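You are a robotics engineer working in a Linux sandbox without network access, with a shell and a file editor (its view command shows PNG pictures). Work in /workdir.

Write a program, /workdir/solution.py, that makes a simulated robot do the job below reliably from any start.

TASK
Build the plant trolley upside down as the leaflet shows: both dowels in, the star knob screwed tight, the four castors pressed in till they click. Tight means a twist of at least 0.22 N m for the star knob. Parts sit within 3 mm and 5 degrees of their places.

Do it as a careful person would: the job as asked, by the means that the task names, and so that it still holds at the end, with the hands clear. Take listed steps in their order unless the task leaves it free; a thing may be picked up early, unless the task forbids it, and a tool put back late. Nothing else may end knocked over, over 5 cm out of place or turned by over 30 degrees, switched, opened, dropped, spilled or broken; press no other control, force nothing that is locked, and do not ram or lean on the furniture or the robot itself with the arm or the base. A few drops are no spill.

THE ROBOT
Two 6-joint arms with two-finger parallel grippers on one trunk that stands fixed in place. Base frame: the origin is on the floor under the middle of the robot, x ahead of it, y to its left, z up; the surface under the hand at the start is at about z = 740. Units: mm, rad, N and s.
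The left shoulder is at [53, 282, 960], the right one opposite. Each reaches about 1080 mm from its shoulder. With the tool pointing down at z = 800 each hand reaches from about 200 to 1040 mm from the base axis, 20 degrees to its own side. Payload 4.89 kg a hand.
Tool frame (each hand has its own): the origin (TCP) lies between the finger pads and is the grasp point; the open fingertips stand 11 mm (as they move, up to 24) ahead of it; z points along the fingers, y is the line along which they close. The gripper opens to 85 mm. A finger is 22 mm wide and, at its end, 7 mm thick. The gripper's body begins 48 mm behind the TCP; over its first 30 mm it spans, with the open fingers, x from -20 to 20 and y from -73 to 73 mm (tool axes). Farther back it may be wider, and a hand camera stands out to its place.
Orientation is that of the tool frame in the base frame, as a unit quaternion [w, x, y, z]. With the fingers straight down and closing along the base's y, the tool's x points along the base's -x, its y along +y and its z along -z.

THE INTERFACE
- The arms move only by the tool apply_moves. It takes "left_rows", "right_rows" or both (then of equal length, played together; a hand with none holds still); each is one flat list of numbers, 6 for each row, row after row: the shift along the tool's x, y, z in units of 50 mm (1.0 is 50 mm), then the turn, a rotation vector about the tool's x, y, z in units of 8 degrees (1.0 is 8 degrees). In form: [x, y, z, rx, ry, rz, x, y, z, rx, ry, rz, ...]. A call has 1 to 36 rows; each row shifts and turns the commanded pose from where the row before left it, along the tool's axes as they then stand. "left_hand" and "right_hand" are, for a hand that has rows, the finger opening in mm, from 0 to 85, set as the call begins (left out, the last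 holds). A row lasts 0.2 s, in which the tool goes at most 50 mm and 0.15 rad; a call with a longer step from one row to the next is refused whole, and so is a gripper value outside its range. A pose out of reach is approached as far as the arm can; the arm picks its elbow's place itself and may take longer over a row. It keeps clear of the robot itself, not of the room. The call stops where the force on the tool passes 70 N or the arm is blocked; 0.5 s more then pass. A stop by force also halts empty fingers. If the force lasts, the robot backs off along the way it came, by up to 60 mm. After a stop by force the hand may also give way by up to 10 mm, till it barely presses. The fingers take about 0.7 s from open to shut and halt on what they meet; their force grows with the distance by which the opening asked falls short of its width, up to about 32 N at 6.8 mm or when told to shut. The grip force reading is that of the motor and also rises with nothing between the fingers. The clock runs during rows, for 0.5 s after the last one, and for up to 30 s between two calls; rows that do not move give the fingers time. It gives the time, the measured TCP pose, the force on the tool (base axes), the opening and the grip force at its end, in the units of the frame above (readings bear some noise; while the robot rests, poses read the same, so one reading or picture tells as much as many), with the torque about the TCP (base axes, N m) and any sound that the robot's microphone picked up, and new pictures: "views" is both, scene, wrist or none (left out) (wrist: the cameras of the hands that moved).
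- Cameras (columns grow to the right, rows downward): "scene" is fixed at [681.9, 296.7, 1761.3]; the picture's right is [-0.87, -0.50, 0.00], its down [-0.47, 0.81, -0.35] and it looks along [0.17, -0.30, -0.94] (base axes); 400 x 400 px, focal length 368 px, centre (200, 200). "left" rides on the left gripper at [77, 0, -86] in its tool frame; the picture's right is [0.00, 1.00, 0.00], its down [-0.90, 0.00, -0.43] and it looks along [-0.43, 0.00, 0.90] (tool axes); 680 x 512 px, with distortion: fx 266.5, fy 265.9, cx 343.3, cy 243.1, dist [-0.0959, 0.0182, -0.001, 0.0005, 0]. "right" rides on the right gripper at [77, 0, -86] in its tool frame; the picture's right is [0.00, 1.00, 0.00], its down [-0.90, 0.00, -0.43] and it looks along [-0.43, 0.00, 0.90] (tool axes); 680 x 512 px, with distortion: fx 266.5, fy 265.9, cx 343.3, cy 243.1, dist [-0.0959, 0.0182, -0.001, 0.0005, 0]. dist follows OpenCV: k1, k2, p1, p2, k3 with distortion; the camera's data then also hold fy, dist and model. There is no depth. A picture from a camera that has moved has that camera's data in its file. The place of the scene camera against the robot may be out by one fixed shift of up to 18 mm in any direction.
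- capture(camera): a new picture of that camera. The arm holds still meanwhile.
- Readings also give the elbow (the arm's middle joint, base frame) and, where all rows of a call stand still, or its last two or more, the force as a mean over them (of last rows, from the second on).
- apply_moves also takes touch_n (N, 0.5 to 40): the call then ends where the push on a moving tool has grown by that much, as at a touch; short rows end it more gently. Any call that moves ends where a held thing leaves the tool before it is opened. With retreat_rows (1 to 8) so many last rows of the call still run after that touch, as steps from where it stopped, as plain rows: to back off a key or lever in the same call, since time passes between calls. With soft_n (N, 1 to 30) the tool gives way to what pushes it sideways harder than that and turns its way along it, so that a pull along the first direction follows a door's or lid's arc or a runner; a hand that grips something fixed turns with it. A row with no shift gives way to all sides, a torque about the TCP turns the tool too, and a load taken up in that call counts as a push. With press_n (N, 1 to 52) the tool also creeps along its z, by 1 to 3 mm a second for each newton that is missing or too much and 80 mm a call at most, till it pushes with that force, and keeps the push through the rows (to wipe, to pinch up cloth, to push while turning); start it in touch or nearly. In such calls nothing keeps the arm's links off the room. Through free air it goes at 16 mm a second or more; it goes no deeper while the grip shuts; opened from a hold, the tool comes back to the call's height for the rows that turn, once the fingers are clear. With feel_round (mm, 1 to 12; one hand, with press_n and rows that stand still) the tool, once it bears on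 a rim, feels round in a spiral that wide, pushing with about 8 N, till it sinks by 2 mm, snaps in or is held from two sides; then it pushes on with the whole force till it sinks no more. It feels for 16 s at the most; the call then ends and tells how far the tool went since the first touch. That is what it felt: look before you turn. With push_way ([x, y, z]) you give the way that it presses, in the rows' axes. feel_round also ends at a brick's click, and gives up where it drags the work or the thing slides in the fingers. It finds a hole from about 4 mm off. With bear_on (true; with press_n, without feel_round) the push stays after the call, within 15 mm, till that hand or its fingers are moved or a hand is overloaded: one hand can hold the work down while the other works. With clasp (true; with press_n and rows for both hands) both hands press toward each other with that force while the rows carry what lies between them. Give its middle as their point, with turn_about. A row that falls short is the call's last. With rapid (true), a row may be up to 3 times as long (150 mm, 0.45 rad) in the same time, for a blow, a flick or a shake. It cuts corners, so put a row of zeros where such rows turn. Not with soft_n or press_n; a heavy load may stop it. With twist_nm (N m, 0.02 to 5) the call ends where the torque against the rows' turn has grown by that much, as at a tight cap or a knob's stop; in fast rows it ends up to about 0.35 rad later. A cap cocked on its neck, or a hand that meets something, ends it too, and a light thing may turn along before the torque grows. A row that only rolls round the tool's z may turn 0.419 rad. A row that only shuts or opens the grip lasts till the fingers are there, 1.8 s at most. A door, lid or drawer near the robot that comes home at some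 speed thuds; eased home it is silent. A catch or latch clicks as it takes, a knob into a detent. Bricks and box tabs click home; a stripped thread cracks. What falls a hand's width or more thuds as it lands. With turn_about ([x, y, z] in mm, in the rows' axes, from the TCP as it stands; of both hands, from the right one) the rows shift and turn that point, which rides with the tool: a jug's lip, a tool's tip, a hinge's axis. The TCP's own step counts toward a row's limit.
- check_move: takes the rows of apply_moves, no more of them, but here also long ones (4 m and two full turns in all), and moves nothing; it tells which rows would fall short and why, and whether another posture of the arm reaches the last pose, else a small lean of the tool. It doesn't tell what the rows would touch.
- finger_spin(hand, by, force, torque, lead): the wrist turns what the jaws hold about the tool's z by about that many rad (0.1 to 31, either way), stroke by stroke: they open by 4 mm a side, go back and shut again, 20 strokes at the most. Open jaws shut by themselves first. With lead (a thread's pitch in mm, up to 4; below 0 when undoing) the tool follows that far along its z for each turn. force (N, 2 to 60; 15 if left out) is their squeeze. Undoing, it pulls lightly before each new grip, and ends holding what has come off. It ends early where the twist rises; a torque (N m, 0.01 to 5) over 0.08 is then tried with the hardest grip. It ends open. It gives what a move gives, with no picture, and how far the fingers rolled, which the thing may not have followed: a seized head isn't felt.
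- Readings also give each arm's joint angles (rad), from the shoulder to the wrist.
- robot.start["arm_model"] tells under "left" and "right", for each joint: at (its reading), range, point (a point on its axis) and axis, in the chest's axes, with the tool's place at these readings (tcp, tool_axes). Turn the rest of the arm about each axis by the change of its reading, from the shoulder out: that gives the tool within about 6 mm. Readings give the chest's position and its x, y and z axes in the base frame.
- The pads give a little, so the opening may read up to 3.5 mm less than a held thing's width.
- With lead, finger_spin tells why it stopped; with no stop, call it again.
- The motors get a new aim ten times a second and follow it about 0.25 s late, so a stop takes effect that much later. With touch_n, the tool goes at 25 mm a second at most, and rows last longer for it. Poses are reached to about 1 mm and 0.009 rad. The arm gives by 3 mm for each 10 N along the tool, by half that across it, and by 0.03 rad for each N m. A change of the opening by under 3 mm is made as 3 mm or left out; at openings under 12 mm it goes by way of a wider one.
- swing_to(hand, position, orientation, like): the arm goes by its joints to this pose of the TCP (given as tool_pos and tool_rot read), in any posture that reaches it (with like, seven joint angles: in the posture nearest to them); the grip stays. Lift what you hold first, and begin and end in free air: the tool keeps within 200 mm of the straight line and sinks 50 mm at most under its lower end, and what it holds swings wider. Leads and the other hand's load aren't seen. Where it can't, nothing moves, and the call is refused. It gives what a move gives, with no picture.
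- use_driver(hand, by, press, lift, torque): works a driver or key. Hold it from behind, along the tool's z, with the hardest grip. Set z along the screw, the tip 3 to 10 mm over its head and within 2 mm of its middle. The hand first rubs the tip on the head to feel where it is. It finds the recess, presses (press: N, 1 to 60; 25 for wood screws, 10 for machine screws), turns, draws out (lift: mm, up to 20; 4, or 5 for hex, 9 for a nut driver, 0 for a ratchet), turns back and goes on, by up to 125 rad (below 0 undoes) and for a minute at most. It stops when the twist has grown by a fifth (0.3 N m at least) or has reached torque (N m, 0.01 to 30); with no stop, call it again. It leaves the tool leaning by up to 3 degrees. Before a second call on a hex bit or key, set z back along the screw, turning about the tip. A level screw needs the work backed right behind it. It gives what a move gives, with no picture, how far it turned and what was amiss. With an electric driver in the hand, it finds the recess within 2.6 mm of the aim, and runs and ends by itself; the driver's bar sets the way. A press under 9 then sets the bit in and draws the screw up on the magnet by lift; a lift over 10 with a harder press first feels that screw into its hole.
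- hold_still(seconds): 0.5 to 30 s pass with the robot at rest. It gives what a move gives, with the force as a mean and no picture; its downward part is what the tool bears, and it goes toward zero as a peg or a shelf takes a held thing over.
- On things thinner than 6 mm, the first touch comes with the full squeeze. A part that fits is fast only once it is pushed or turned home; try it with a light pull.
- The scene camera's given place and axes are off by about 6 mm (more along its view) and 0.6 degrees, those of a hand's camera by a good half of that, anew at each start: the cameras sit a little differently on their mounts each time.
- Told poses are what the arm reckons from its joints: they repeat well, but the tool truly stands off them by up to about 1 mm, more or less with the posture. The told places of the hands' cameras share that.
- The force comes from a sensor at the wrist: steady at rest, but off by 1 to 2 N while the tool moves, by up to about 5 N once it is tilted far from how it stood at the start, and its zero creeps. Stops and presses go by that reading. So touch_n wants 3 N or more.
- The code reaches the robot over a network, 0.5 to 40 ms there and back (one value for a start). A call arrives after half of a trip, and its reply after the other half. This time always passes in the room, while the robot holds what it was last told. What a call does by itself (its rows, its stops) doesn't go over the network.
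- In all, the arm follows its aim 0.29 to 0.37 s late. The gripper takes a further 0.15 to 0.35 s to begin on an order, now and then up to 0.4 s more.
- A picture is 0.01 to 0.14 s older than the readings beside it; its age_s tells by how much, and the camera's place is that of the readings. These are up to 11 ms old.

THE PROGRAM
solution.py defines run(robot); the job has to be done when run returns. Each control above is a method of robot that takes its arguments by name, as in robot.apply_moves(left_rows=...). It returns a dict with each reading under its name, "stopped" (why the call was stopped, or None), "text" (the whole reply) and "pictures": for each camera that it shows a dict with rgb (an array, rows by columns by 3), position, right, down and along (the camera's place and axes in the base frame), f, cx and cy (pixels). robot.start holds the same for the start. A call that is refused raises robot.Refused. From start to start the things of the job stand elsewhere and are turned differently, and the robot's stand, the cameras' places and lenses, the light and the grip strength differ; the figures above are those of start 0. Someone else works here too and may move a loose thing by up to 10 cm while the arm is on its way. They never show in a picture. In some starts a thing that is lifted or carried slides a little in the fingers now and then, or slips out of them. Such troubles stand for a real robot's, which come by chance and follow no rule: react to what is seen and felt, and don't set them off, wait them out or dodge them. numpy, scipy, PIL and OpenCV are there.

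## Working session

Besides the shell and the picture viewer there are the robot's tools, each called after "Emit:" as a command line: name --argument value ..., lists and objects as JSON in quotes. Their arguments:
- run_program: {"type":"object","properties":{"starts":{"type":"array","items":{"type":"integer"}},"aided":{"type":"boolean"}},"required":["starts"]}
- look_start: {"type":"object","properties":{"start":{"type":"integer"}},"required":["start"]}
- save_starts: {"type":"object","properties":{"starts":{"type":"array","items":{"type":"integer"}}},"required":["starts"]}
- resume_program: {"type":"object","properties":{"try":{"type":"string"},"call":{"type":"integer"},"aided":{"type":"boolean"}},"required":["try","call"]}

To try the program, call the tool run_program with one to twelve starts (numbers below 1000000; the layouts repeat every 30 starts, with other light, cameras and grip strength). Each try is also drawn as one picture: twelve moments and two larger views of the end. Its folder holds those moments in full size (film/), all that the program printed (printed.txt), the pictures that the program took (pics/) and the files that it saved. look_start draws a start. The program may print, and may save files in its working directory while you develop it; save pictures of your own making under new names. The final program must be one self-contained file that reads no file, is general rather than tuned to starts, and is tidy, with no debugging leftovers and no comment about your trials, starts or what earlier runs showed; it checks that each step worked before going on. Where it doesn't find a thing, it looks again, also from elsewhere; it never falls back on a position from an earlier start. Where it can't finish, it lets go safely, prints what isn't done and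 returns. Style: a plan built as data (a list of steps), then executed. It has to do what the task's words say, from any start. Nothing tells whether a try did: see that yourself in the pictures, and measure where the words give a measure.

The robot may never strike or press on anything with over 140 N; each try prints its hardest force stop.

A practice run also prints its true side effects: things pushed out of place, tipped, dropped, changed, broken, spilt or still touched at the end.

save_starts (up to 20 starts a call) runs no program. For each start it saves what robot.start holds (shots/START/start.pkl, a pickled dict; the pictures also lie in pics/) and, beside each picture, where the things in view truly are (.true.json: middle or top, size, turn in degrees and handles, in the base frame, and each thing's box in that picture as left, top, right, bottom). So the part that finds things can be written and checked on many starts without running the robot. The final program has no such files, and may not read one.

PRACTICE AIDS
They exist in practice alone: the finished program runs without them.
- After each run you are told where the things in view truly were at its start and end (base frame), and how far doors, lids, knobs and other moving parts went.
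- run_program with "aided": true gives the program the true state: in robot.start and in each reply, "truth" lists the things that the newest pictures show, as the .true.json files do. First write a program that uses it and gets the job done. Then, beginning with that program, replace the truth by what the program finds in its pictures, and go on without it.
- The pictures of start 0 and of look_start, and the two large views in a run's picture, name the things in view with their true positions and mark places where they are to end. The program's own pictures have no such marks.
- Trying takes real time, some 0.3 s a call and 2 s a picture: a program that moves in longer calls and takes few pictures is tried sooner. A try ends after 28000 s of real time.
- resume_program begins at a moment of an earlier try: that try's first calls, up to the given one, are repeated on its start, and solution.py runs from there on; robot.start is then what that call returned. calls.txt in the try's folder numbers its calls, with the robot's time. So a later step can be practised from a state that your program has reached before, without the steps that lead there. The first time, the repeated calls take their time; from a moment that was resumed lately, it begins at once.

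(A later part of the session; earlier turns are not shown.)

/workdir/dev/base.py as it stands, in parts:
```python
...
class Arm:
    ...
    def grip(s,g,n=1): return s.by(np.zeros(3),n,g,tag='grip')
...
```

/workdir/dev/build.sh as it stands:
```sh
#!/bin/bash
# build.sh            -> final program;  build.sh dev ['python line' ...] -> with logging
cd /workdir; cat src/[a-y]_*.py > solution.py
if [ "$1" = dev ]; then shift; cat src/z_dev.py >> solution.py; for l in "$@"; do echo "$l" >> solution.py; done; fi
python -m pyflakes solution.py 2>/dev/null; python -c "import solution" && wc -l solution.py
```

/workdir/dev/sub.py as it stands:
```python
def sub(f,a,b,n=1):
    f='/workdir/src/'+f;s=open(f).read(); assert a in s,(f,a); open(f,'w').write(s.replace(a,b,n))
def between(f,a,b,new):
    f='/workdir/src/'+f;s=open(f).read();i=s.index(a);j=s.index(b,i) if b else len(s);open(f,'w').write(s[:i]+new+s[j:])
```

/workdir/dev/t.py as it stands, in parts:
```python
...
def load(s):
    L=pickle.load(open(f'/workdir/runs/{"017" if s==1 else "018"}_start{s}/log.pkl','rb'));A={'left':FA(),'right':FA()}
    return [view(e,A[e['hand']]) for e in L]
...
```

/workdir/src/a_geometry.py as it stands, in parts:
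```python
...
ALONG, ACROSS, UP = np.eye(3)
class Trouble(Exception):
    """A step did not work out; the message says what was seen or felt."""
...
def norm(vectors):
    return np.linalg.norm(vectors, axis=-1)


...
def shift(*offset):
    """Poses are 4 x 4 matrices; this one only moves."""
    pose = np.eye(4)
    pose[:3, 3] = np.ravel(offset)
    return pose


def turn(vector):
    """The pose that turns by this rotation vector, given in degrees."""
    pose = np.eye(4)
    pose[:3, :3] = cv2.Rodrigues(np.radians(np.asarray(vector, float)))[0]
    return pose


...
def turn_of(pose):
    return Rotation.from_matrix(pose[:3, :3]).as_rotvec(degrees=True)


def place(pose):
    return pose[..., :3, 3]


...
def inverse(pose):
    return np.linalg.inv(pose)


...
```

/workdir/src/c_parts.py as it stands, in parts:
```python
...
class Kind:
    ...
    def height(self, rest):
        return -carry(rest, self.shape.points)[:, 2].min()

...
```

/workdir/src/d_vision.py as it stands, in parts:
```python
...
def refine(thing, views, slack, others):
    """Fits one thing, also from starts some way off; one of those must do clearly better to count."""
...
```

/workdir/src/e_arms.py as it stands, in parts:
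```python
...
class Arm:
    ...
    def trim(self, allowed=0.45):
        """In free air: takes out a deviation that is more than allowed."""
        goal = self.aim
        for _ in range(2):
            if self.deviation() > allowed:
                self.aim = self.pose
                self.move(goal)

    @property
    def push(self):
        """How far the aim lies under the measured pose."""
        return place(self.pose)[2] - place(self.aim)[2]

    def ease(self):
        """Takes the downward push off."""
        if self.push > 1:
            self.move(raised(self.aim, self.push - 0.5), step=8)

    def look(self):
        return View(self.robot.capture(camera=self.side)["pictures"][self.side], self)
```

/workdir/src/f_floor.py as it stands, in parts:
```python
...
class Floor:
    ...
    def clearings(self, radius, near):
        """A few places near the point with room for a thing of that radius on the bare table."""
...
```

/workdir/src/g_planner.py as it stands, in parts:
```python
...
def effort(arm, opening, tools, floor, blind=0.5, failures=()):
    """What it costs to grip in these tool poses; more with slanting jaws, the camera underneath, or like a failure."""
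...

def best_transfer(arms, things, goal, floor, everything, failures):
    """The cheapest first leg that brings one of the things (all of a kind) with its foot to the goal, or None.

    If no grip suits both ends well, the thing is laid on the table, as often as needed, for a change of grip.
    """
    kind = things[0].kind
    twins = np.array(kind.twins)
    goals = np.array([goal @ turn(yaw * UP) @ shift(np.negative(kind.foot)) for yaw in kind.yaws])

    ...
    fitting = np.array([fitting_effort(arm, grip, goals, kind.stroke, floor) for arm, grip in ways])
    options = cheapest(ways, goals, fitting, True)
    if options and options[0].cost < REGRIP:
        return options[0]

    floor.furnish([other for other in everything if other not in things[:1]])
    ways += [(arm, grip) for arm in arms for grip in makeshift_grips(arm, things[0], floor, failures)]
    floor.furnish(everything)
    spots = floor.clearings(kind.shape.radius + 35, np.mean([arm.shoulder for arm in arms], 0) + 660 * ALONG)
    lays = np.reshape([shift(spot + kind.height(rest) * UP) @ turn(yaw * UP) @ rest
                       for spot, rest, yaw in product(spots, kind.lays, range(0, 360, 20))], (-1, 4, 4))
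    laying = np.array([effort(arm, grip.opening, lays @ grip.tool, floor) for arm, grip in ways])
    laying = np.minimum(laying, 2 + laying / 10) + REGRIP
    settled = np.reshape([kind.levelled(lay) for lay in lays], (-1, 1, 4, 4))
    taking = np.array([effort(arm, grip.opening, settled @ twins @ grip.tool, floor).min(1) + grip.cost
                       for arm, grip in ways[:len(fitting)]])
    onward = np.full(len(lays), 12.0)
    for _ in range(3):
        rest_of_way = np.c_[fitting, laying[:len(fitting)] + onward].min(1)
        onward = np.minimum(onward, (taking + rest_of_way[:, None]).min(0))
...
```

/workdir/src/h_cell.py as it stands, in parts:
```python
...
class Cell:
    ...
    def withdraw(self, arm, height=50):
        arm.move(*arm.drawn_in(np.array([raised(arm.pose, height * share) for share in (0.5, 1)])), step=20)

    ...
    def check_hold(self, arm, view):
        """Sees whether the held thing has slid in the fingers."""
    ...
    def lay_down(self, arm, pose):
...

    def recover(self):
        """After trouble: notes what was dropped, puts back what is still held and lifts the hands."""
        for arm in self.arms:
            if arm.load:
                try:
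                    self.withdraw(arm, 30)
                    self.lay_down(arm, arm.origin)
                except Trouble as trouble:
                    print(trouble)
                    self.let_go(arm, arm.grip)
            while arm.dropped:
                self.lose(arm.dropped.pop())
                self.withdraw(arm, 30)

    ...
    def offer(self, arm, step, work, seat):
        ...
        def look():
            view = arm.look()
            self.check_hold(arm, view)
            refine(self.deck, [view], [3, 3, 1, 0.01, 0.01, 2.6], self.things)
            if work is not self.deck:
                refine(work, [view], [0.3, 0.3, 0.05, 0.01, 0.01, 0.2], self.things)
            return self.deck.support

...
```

```bash
cd /workdir && cat dev/sub.py && cp -r src dev/src_c6a && python - <<'E'
from dev.sub import *
sub("src/e_arms.py", '''    def ease(self):''', '''    @property
    def holds_askew(self):
        """Whether the held thing has slid or swung so far in the fingers that its pose is in doubt."""
        error = self.grip.tool @ self.hold
        return norm(place(error)) > 8 + self.load.shape.radius / 20 or norm(turn_of(error)) > 16

    def ease(self):''')
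sub("src/g_planner.py", '''def best_transfer(''', '''def resting_poses(kind, floor, arms):
    """Poses in which a thing of the kind can be laid on the bare table between the arms."""
    spots = floor.clearings(kind.shape.radius + 35, np.mean([arm.shoulder for arm in arms], 0) + 660 * ALONG)
    return np.reshape([shift(spot + kind.height(lay) * UP) @ turn(yaw * UP) @ lay
                       for spot, lay, yaw in product(spots, kind.lays, range(0, 360, 20))], (-1, 4, 4))


def best_transfer(''')
between("src/g_planner.py", '''    spots = floor.clearings(kind.shape.radius + 35, np.mean([arm.shoulder for arm in arms], 0) + 660 * ALONG)
    lays =''', '''    laying = np.array(''', '''    lays = resting_poses(kind, floor, arms)
''')
sub("src/h_cell.py", '''    def recover(self):''', '''    def put_away(self, arm):
        """Puts the held thing back where it came from; if it hangs askew, on the bare table."""
        self.withdraw(arm, 30)
        pose, poses = arm.origin, resting_poses(arm.load.kind, self.floor, self.arms)
        if arm.holds_askew and len(poses):
            tools = poses @ inverse(arm.hold)
            costs = effort(arm, arm.grip.opening, tools, self.floor) + np.abs(tools - arm.aim)[:, :3, :3].sum((1, 2)) / 5
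            pose = poses[costs.argmin()] if np.isfinite(costs.min()) else pose
        self.lay_down(arm, pose)

    def recover(self):''')
sub("src/h_cell.py", '''                    self.withdraw(arm, 30)
                    self.lay_down(arm, arm.origin)
''', '''                    self.put_away(arm)
''')
sub("src/h_cell.py", '''            self.check_hold(arm, view)
            refine(self.deck''', '''            self.check_hold(arm, view)
            if arm.holds_askew:
                raise Trouble(f"the {arm.load.kind.name} has slid too far in the fingers")
            refine(self.deck''')
E
sed -n 62,125p src/g_planner.py
```

```text
def sub(f,a,b,n=1):
    f='/workdir/src/'+f;s=open(f).read(); assert a in s,(f,a); open(f,'w').write(s.replace(a,b,n))
def between(f,a,b,new):
    f='/workdir/src/'+f;s=open(f).read();i=s.index(a);j=s.index(b,i) if b else len(s);open(f,'w').write(s[:i]+new+s[j:])
                          for i in np.argsort(cost)[:3] if np.isfinite(cost[i])]
    return found


def best_transfer(arms, things, goal, floor, everything, failures):
    """The cheapest first leg that brings one of the things (all of a kind) with its foot to the goal, or None.

    If no grip suits both ends well, the thing is laid on the table, as often as needed, for a change of grip.
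    """
    kind = things[0].kind
    twins = np.array(kind.twins)
    goals = np.array([goal @ turn(yaw * UP) @ shift(np.negative(kind.foot)) for yaw in kind.yaws])

    def cheapest(ways, ends, end_costs, final):
        options = []
        for thing in things:
            floor.furnish([other for other in everything if other is not thing])
            starts = thing.pose @ twins
            for (arm, grip), end_cost in zip(ways, end_costs):
                tools = starts @ grip.approach
                cost = effort(arm, grip.opening, tools, floor, failures=failures) + grip.cost
                if np.isfinite(cost.min() + end_cost.min(initial=np.inf)):
                    now, first, last = (arm.posture(poses)[2] for poses in (arm.aim, tools[:, None], ends @ grip.tool))
                    cost = cost[:, None] + end_cost + np.abs(first - now) / 2000 + np.abs(last - first) / 400
                    i, j = np.unravel_index(cost.argmin(), cost.shape)
                    options.append(Transfer(cost[i, j], arm, grip, thing, starts[i], ends[j], final))
        return sorted(options, key=lambda option: option.cost)[:1]

    ways = list(product(arms, kind.grips))
    floor.furnish(everything)
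    fitting = np.array([fitting_effort(arm, grip, goals, kind.stroke, floor) for arm, grip in ways])
    options = cheapest(ways, goals, fitting, True)
    if options and options[0].cost < REGRIP:
        return options[0]

    floor.furnish([other for other in everything if other not in things[:1]])
    ways += [(arm, grip) for arm in arms for grip in makeshift_grips(arm, things[0], floor, failures)]
    floor.furnish(everything)
    spots = floor.clearings(kind.shape.radius + 35, np.mean([arm.shoulder for arm in arms], 0) + 660 * ALONG)
    lays = np.reshape([shift(spot + kind.height(rest) * UP) @ turn(yaw * UP) @ rest
                       for spot, rest, yaw in product(spots, kind.lays, range(0, 360, 20))], (-1, 4, 4))
    laying = np.array([effort(arm, grip.opening, lays @ grip.tool, floor) for arm, grip in ways])
    laying = np.minimum(laying, 2 + laying / 10) + REGRIP
    settled = np.reshape([kind.levelled(lay) for lay in lays], (-1, 1, 4, 4))
    taking = np.array([effort(arm, grip.opening, settled @ twins @ grip.tool, floor).min(1) + grip.cost
                       for arm, grip in ways[:len(fitting)]])
    onward = np.full(len(lays), 12.0)
    for _ in range(3):
        rest_of_way = np.c_[fitting, laying[:len(fitting)] + onward].min(1)
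        onward = np.minimum(onward, (taking + rest_of_way[:, None]).min(0))
    options += cheapest(ways, lays, laying + onward, False)
    return min(options, key=lambda option: option.cost, default=None)Traceback (most recent call last):
  File "<stdin>", line 2, in <module>
  File "/workdir/dev/sub.py", line 2, in sub
    f='/workdir/src/'+f;s=open(f).read(); assert a in s,(f,a); open(f,'w').write(s.replace(a,b,n))
                          ~~~~^^^
FileNotFoundError: [Errno 2] No such file or directory: '/workdir/src/src/e_arms.py'
```

```bash
cd /workdir && python - <<'E'
from dev.sub import *
sub("e_arms.py", '''    def ease(self):''', '''    @property
    def holds_askew(self):
        """Whether the held thing has slid or swung so far in the fingers that its pose is in doubt."""
        error = self.grip.tool @ self.hold
        return norm(place(error)) > 8 + self.load.shape.radius / 20 or norm(turn_of(error)) > 16

    def ease(self):''')
between("g_planner.py", '''    spots = floor.clearings(''', '''    laying = np.array(''', '''    lays = resting_poses(kind, floor, arms)
''')
sub("g_planner.py", '''def best_transfer(''', '''def resting_poses(kind, floor, arms):
    """Poses in which a thing of the kind can be laid on the bare table between the arms."""
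    spots = floor.clearings(kind.shape.radius + 35, np.mean([arm.shoulder for arm in arms], 0) + 660 * ALONG)
    return np.reshape([shift(spot + kind.height(lay) * UP) @ turn(yaw * UP) @ lay
                       for spot, lay, yaw in product(spots, kind.lays, range(0, 360, 20))], (-1, 4, 4))


def best_transfer(''')
sub("h_cell.py", '''    def recover(self):''', '''    def put_away(self, arm):
        """Puts the held thing back where it came from; if it hangs askew, on the bare table."""
        self.withdraw(arm, 30)
        pose, poses = arm.origin, resting_poses(arm.load.kind, self.floor, self.arms)
        if arm.holds_askew and len(poses):
            tools = poses @ inverse(arm.hold)
            costs = effort(arm, arm.grip.opening, tools, self.floor) + np.abs(tools - arm.aim)[:, :3, :3].sum((1, 2)) / 5
            pose = poses[costs.argmin()] if np.isfinite(costs.min()) else pose
        self.lay_down(arm, pose)

    def recover(self):''')
sub("h_cell.py", '''                    self.withdraw(arm, 30)
                    self.lay_down(arm, arm.origin)
''', '''                    self.put_away(arm)
''')
sub("h_cell.py", '''            self.check_hold(arm, view)
            refine(self.deck''', '''            self.check_hold(arm, view)
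            if arm.holds_askew:
                raise Trouble(f"the {arm.load.kind.name} has slid too far in the fingers")
            refine(self.deck''')
E
dev/build.sh dev 'DROPS.update({"dowel":2,"lower batten":1,"upper batten":1,"star knob":1,"castor":2})'
```

```text
1536 solution.py
```

Emit:
run_program --starts '[18,20,24,25]' --aided true

```text
start 18: the program ran to its end; ended at 1275 s after 613 calls; force stops 0; side effects: none; picture: runs/028_start18/film.png
truly, at the start (base frame, mm): lower batten middle [935.0, 302.0, 774.0], turned 0.0 degrees; upper batten middle [935.0, 388.0, 774.0], turned 0.0 degrees; locating dowel middle [840.0, 230.0, 768.0], turned -90.0 degrees; locating dowel middle [900.0, 230.0, 768.0], turned -90.0 degrees; star knob middle [850.0, -130.0, 766.0], turned 0.0 degrees; stem castor middle [845.0, -224.0, 790.0], turned -90.0 degrees; stem castor middle [845.0, -309.0, 790.0], turned -90.0 degrees; stem castor middle [925.0, -224.0, 790.0], turned -90.0 degrees; stem castor middle [925.0, -309.0, 790.0], turned -90.0 degrees; seat cover middle [962.0, -519.0, 798.0], its own corners [[832.0, -636.0, 799.0], [1080.0, -641.0, 799.0], [1087.0, -409.0, 799.0], [839.0, -404.0, 799.0]], 100% lying open; stool seat board middle [960.0, -520.0, 789.0], turned 0.0 degrees
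truly, at the end (base frame, mm): lower batten middle [967.0, 41.0, 779.0], turned -90.0 degrees; upper batten middle [967.0, 41.0, 779.0], turned 0.0 degrees; locating dowel middle [966.0, 102.0, 773.0], turned -105.0 degrees; locating dowel middle [967.0, -19.0, 773.0], turned -105.0 degrees; star knob middle [966.0, 41.0, 799.0], turned -11.0 degrees; stem castor middle [859.0, 44.0, 806.0], turned 151.0 degrees; stem castor middle [1074.0, 37.0, 806.0], turned -31.0 degrees; stem castor middle [960.0, 135.0, 806.0], turned -134.0 degrees; stem castor middle [966.0, -67.0, 806.0], turned -99.0 degrees; seat cover middle [962.0, -519.0, 798.0], its own corners [[832.0, -636.0, 799.0], [1080.0, -641.0, 799.0], [1087.0, -409.0, 799.0], [839.0, -404.0, 799.0]], 100% lying open; stool seat board middle [960.0, -520.0, 789.0], turned 0.0 degrees
truly, parts that move: island right top drawer slides from 0 (shut) to 351 (open) mm: 0 at the start, 0 to 0 on the way, 0 at the end
put in the dowels: the dowel slipped out of the fingers
put in the dowels: PRACTICE DROP of the dowel near [905.1 178.5 800.1]
put in the dowels: PRACTICE DROP of the dowel near [952.2 145.6 807.8]
lay the lower batten over stud and dowels: PRACTICE DROP of the lower batten near [961.5 135.1 819.6]
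lay the upper batten across it: PRACTICE DROP of the upper batten near [922.1  77.1 825.2]
screw the star knob tight: PRACTICE DROP of the star knob near [ 850.  -129.6  790.4]
screw the star knob tight: the star knob slipped out of the fingers
press in the castors: PRACTICE DROP of the castor near [ 845.  -224.8  822.8]
press in the castors: PRACTICE DROP of the castor near [979.9 -29.4 862.7]
press in the castors: the fingers did not get the castor as meant
calls 613 views 116 cpu 103

start 20: the program ran to its end; ended at 1234 s after 547 calls; force stops 0; side effects: none; picture: runs/028_start20/film.png
truly, at the start (base frame, mm): lower batten middle [935.0, 302.0, 774.0], turned 0.0 degrees; upper batten middle [935.0, 388.0, 774.0], turned 0.0 degrees; locating dowel middle [840.0, 230.0, 768.0], turned -90.0 degrees; locating dowel middle [900.0, 230.0, 768.0], turned -90.0 degrees; star knob middle [850.0, -130.0, 766.0], turned 0.0 degrees; stem castor middle [845.0, -224.0, 790.0], turned -90.0 degrees; stem castor middle [845.0, -309.0, 790.0], turned -90.0 degrees; stem castor middle [925.0, -224.0, 790.0], turned -90.0 degrees; stem castor middle [925.0, -309.0, 790.0], turned -90.0 degrees; seat cover middle [962.0, -519.0, 798.0], its own corners [[832.0, -636.0, 799.0], [1080.0, -641.0, 799.0], [1087.0, -409.0, 799.0], [839.0, -404.0, 799.0]], 100% lying open; stool seat board middle [960.0, -520.0, 789.0], turned 0.0 degrees
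truly, at the end (base frame, mm): lower batten middle [965.0, 39.0, 779.0], turned -92.0 degrees; upper batten middle [966.0, 39.0, 779.0], turned -2.0 degrees; locating dowel middle [963.0, -20.0, 773.0], turned 95.0 degrees; locating dowel middle [967.0, 100.0, 773.0], turned -97.0 degrees; star knob middle [965.0, 40.0, 799.0], turned -7.0 degrees; stem castor middle [1149.0, 13.0, 758.0], turned 106.0 degrees; stem castor middle [1073.0, 31.0, 806.0], turned -32.0 degrees; stem castor middle [963.0, 134.0, 806.0], turned -137.0 degrees; stem castor middle [960.0, -69.0, 806.0], turned -97.0 degrees; seat cover middle [962.0, -519.0, 798.0], its own corners [[832.0, -636.0, 799.0], [1080.0, -641.0, 799.0], [1087.0, -409.0, 799.0], [839.0, -404.0, 799.0]], 100% lying open; stool seat board middle [960.0, -520.0, 789.0], turned 0.0 degrees
truly, parts that move: island right top drawer slides from 0 (shut) to 351 (open) mm: 0 at the start, 0 to 0 on the way, 0 at the end
put in the dowels: PRACTICE DROP of the dowel near [840.  229.6 789.4]
put in the dowels: PRACTICE DROP of the dowel near [926.5 160.  804.1]
lay the lower batten over stud and dowels: PRACTICE DROP of the lower batten near [933.1 292.1 792.5]
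lay the upper batten across it: PRACTICE DROP of the upper batten near [925.7 205.5 812.6]
screw the star knob tight: PRACTICE DROP of the star knob near [ 849.8 -129.3  790.6]
press in the castors: PRACTICE DROP of the castor near [1016.7   25.   869. ]
press in the castors: PRACTICE DROP of the castor near [ 844.5 -311.5  824.4]
press in the castors: no hand reaches the castor
press in the castors: no hand reaches the castor
press in the castors: no hand reaches the castor
press in the castors: no hand reaches the castor
press in the castors: no hand reaches the castor
press in the castors: no hand reaches the castor
press in the castors: no hand reaches the castor
press in the castors: no hand reaches the castor
press in the castors: no hand reaches the castor
press in the castors: no hand reaches the castor
press in the castors: no hand reaches the castor
press in the castors: no hand reaches the castor
stopped: it failed too often; not done: press in the castors
calls 547 views 117 cpu 158

start 24: the program ran to its end; ended at 2197 s after 1019 calls; force stops 0; side effects: none; picture: runs/028_start24/film.png
truly, at the start (base frame, mm): lower batten middle [935.0, 302.0, 774.0], turned 0.0 degrees; upper batten middle [935.0, 388.0, 774.0], turned 0.0 degrees; locating dowel middle [840.0, 230.0, 768.0], turned -90.0 degrees; locating dowel middle [900.0, 230.0, 768.0], turned -90.0 degrees; star knob middle [850.0, -130.0, 766.0], turned 0.0 degrees; stem castor middle [845.0, -224.0, 790.0], turned -90.0 degrees; stem castor middle [845.0, -309.0, 790.0], turned -90.0 degrees; stem castor middle [925.0, -224.0, 790.0], turned -90.0 degrees; stem castor middle [925.0, -309.0, 790.0], turned -90.0 degrees
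truly, at the end (base frame, mm): lower batten middle [966.0, 39.0, 779.0], turned -91.0 degrees; upper batten middle [966.0, 39.0, 779.0], turned -2.0 degrees; star knob middle [965.0, 40.0, 799.0], turned -10.0 degrees; stem castor middle [1053.0, -148.0, 775.0], turned 99.0 degrees; stem castor middle [976.0, 141.0, 806.0], turned 13.0 degrees; stem castor middle [1073.0, 30.0, 806.0], turned -32.0 degrees; stem castor middle [710.0, 0.0, 753.0], turned -66.0 degrees; seat cover middle [961.0, -520.0, 798.0], its own corners [[832.0, -637.0, 799.0], [1081.0, -641.0, 799.0], [1086.0, -409.0, 799.0], [838.0, -408.0, 799.0]], 100% lying open; stool seat board middle [960.0, -520.0, 789.0], turned 0.0 degrees
truly, parts that move: island right top drawer slides from 0 (shut) to 351 (open) mm: 0 at the start, 0 to 0 on the way, 0 at the end
put in the dowels: PRACTICE DROP of the dowel near [839.4 229.5 786.1]
put in the dowels: PRACTICE DROP of the dowel near [949.3 142.4 806.5]
lay the lower batten over stud and dowels: PRACTICE DROP of the lower batten near [946.1 220.6 803.5]
lay the upper batten across it: PRACTICE DROP of the upper batten near [926.1 206.5 813.5]
lay the upper batten across it: the upper batten has slid too far in the fingers
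lay the upper batten across it: the upper batten has slid too far in the fingers
lay the upper batten across it: the upper batten has slid too far in the fingers
screw the star knob tight: PRACTICE DROP of the star knob near [925.6  60.6 837.3]
press in the castors: PRACTICE DROP of the castor near [977.2 -32.8 851.4]
press in the castors: PRACTICE DROP of the castor near [ 781.  -206.7  816.5]
press in the castors: the castor slipped out of the fingers
press in the castors: the castor does not go in
press in the castors: the castor does not go in
press in the castors: the castor does not go in
press in the castors: the castor does not go in
press in the castors: the hand met something above the castor
press in the castors: the hand met something above the castor
press in the castors: the castor does not go in
press in the castors: the hand met something above the castor
press in the castors: the fingers did not get the castor as meant
press in the castors: the castor did not click
press in the castors: the castor is not where it was
stopped: it failed too often; not done: press in the castors
calls 1019 views 182 cpu 170

start 25: the program ran to its end; ended at 1202 s after 566 calls; force stops 0; side effects: none; picture: runs/028_start25/film.png
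truly, at the start (base frame, mm): lower batten middle [935.0, 302.0, 774.0], turned 0.0 degrees; upper batten middle [935.0, 388.0, 774.0], turned 0.0 degrees; locating dowel middle [840.0, 230.0, 768.0], turned -90.0 degrees; locating dowel middle [900.0, 230.0, 768.0], turned -90.0 degrees; star knob middle [850.0, -130.0, 766.0], turned 0.0 degrees; stem castor middle [845.0, -224.0, 790.0], turned -90.0 degrees; stem castor middle [845.0, -309.0, 790.0], turned -90.0 degrees; stem castor middle [925.0, -224.0, 790.0], turned -90.0 degrees; stem castor middle [925.0, -309.0, 790.0], turned -90.0 degrees
truly, at the end (base frame, mm): lower batten middle [965.0, 40.0, 779.0], turned -92.0 degrees; upper batten middle [966.0, 40.0, 779.0], turned -2.0 degrees; locating dowel middle [967.0, 100.0, 773.0], turned -81.0 degrees; locating dowel middle [963.0, -20.0, 773.0], turned -107.0 degrees; star knob middle [965.0, 40.0, 799.0], turned 5.0 degrees; stem castor middle [859.0, 38.0, 806.0], turned -142.0 degrees; stem castor middle [1073.0, 32.0, 806.0], turned -32.0 degrees; stem castor middle [962.0, 134.0, 806.0], turned -137.0 degrees; stem castor middle [961.0, -68.0, 806.0], turned -97.0 degrees; seat cover middle [962.0, -519.0, 798.0], its own corners [[832.0, -636.0, 799.0], [1080.0, -641.0, 799.0], [1087.0, -409.0, 799.0], [839.0, -404.0, 799.0]], 100% lying open; stool seat board middle [960.0, -520.0, 789.0], turned 0.0 degrees
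truly, parts that move: island right top drawer slides from 0 (shut) to 351 (open) mm: 0 at the start, 0 to 0 on the way, 0 at the end
put in the dowels: PRACTICE DROP of the dowel near [839.9 230.2 788.4]
put in the dowels: PRACTICE DROP of the dowel near [927.2 159.3 803.6]
lay the lower batten over stud and dowels: PRACTICE DROP of the lower batten near [950.9 209.2 807.6]
lay the upper batten across it: PRACTICE DROP of the upper batten near [924.9 204.7 811.5]
screw the star knob tight: PRACTICE DROP of the star knob near [923.6  59.7 838.4]
press in the castors: PRACTICE DROP of the castor near [1037.9   52.7  869.4]
press in the castors: PRACTICE DROP of the castor near [920.7 109.5 842.7]
calls 566 views 111 cpu 114
```

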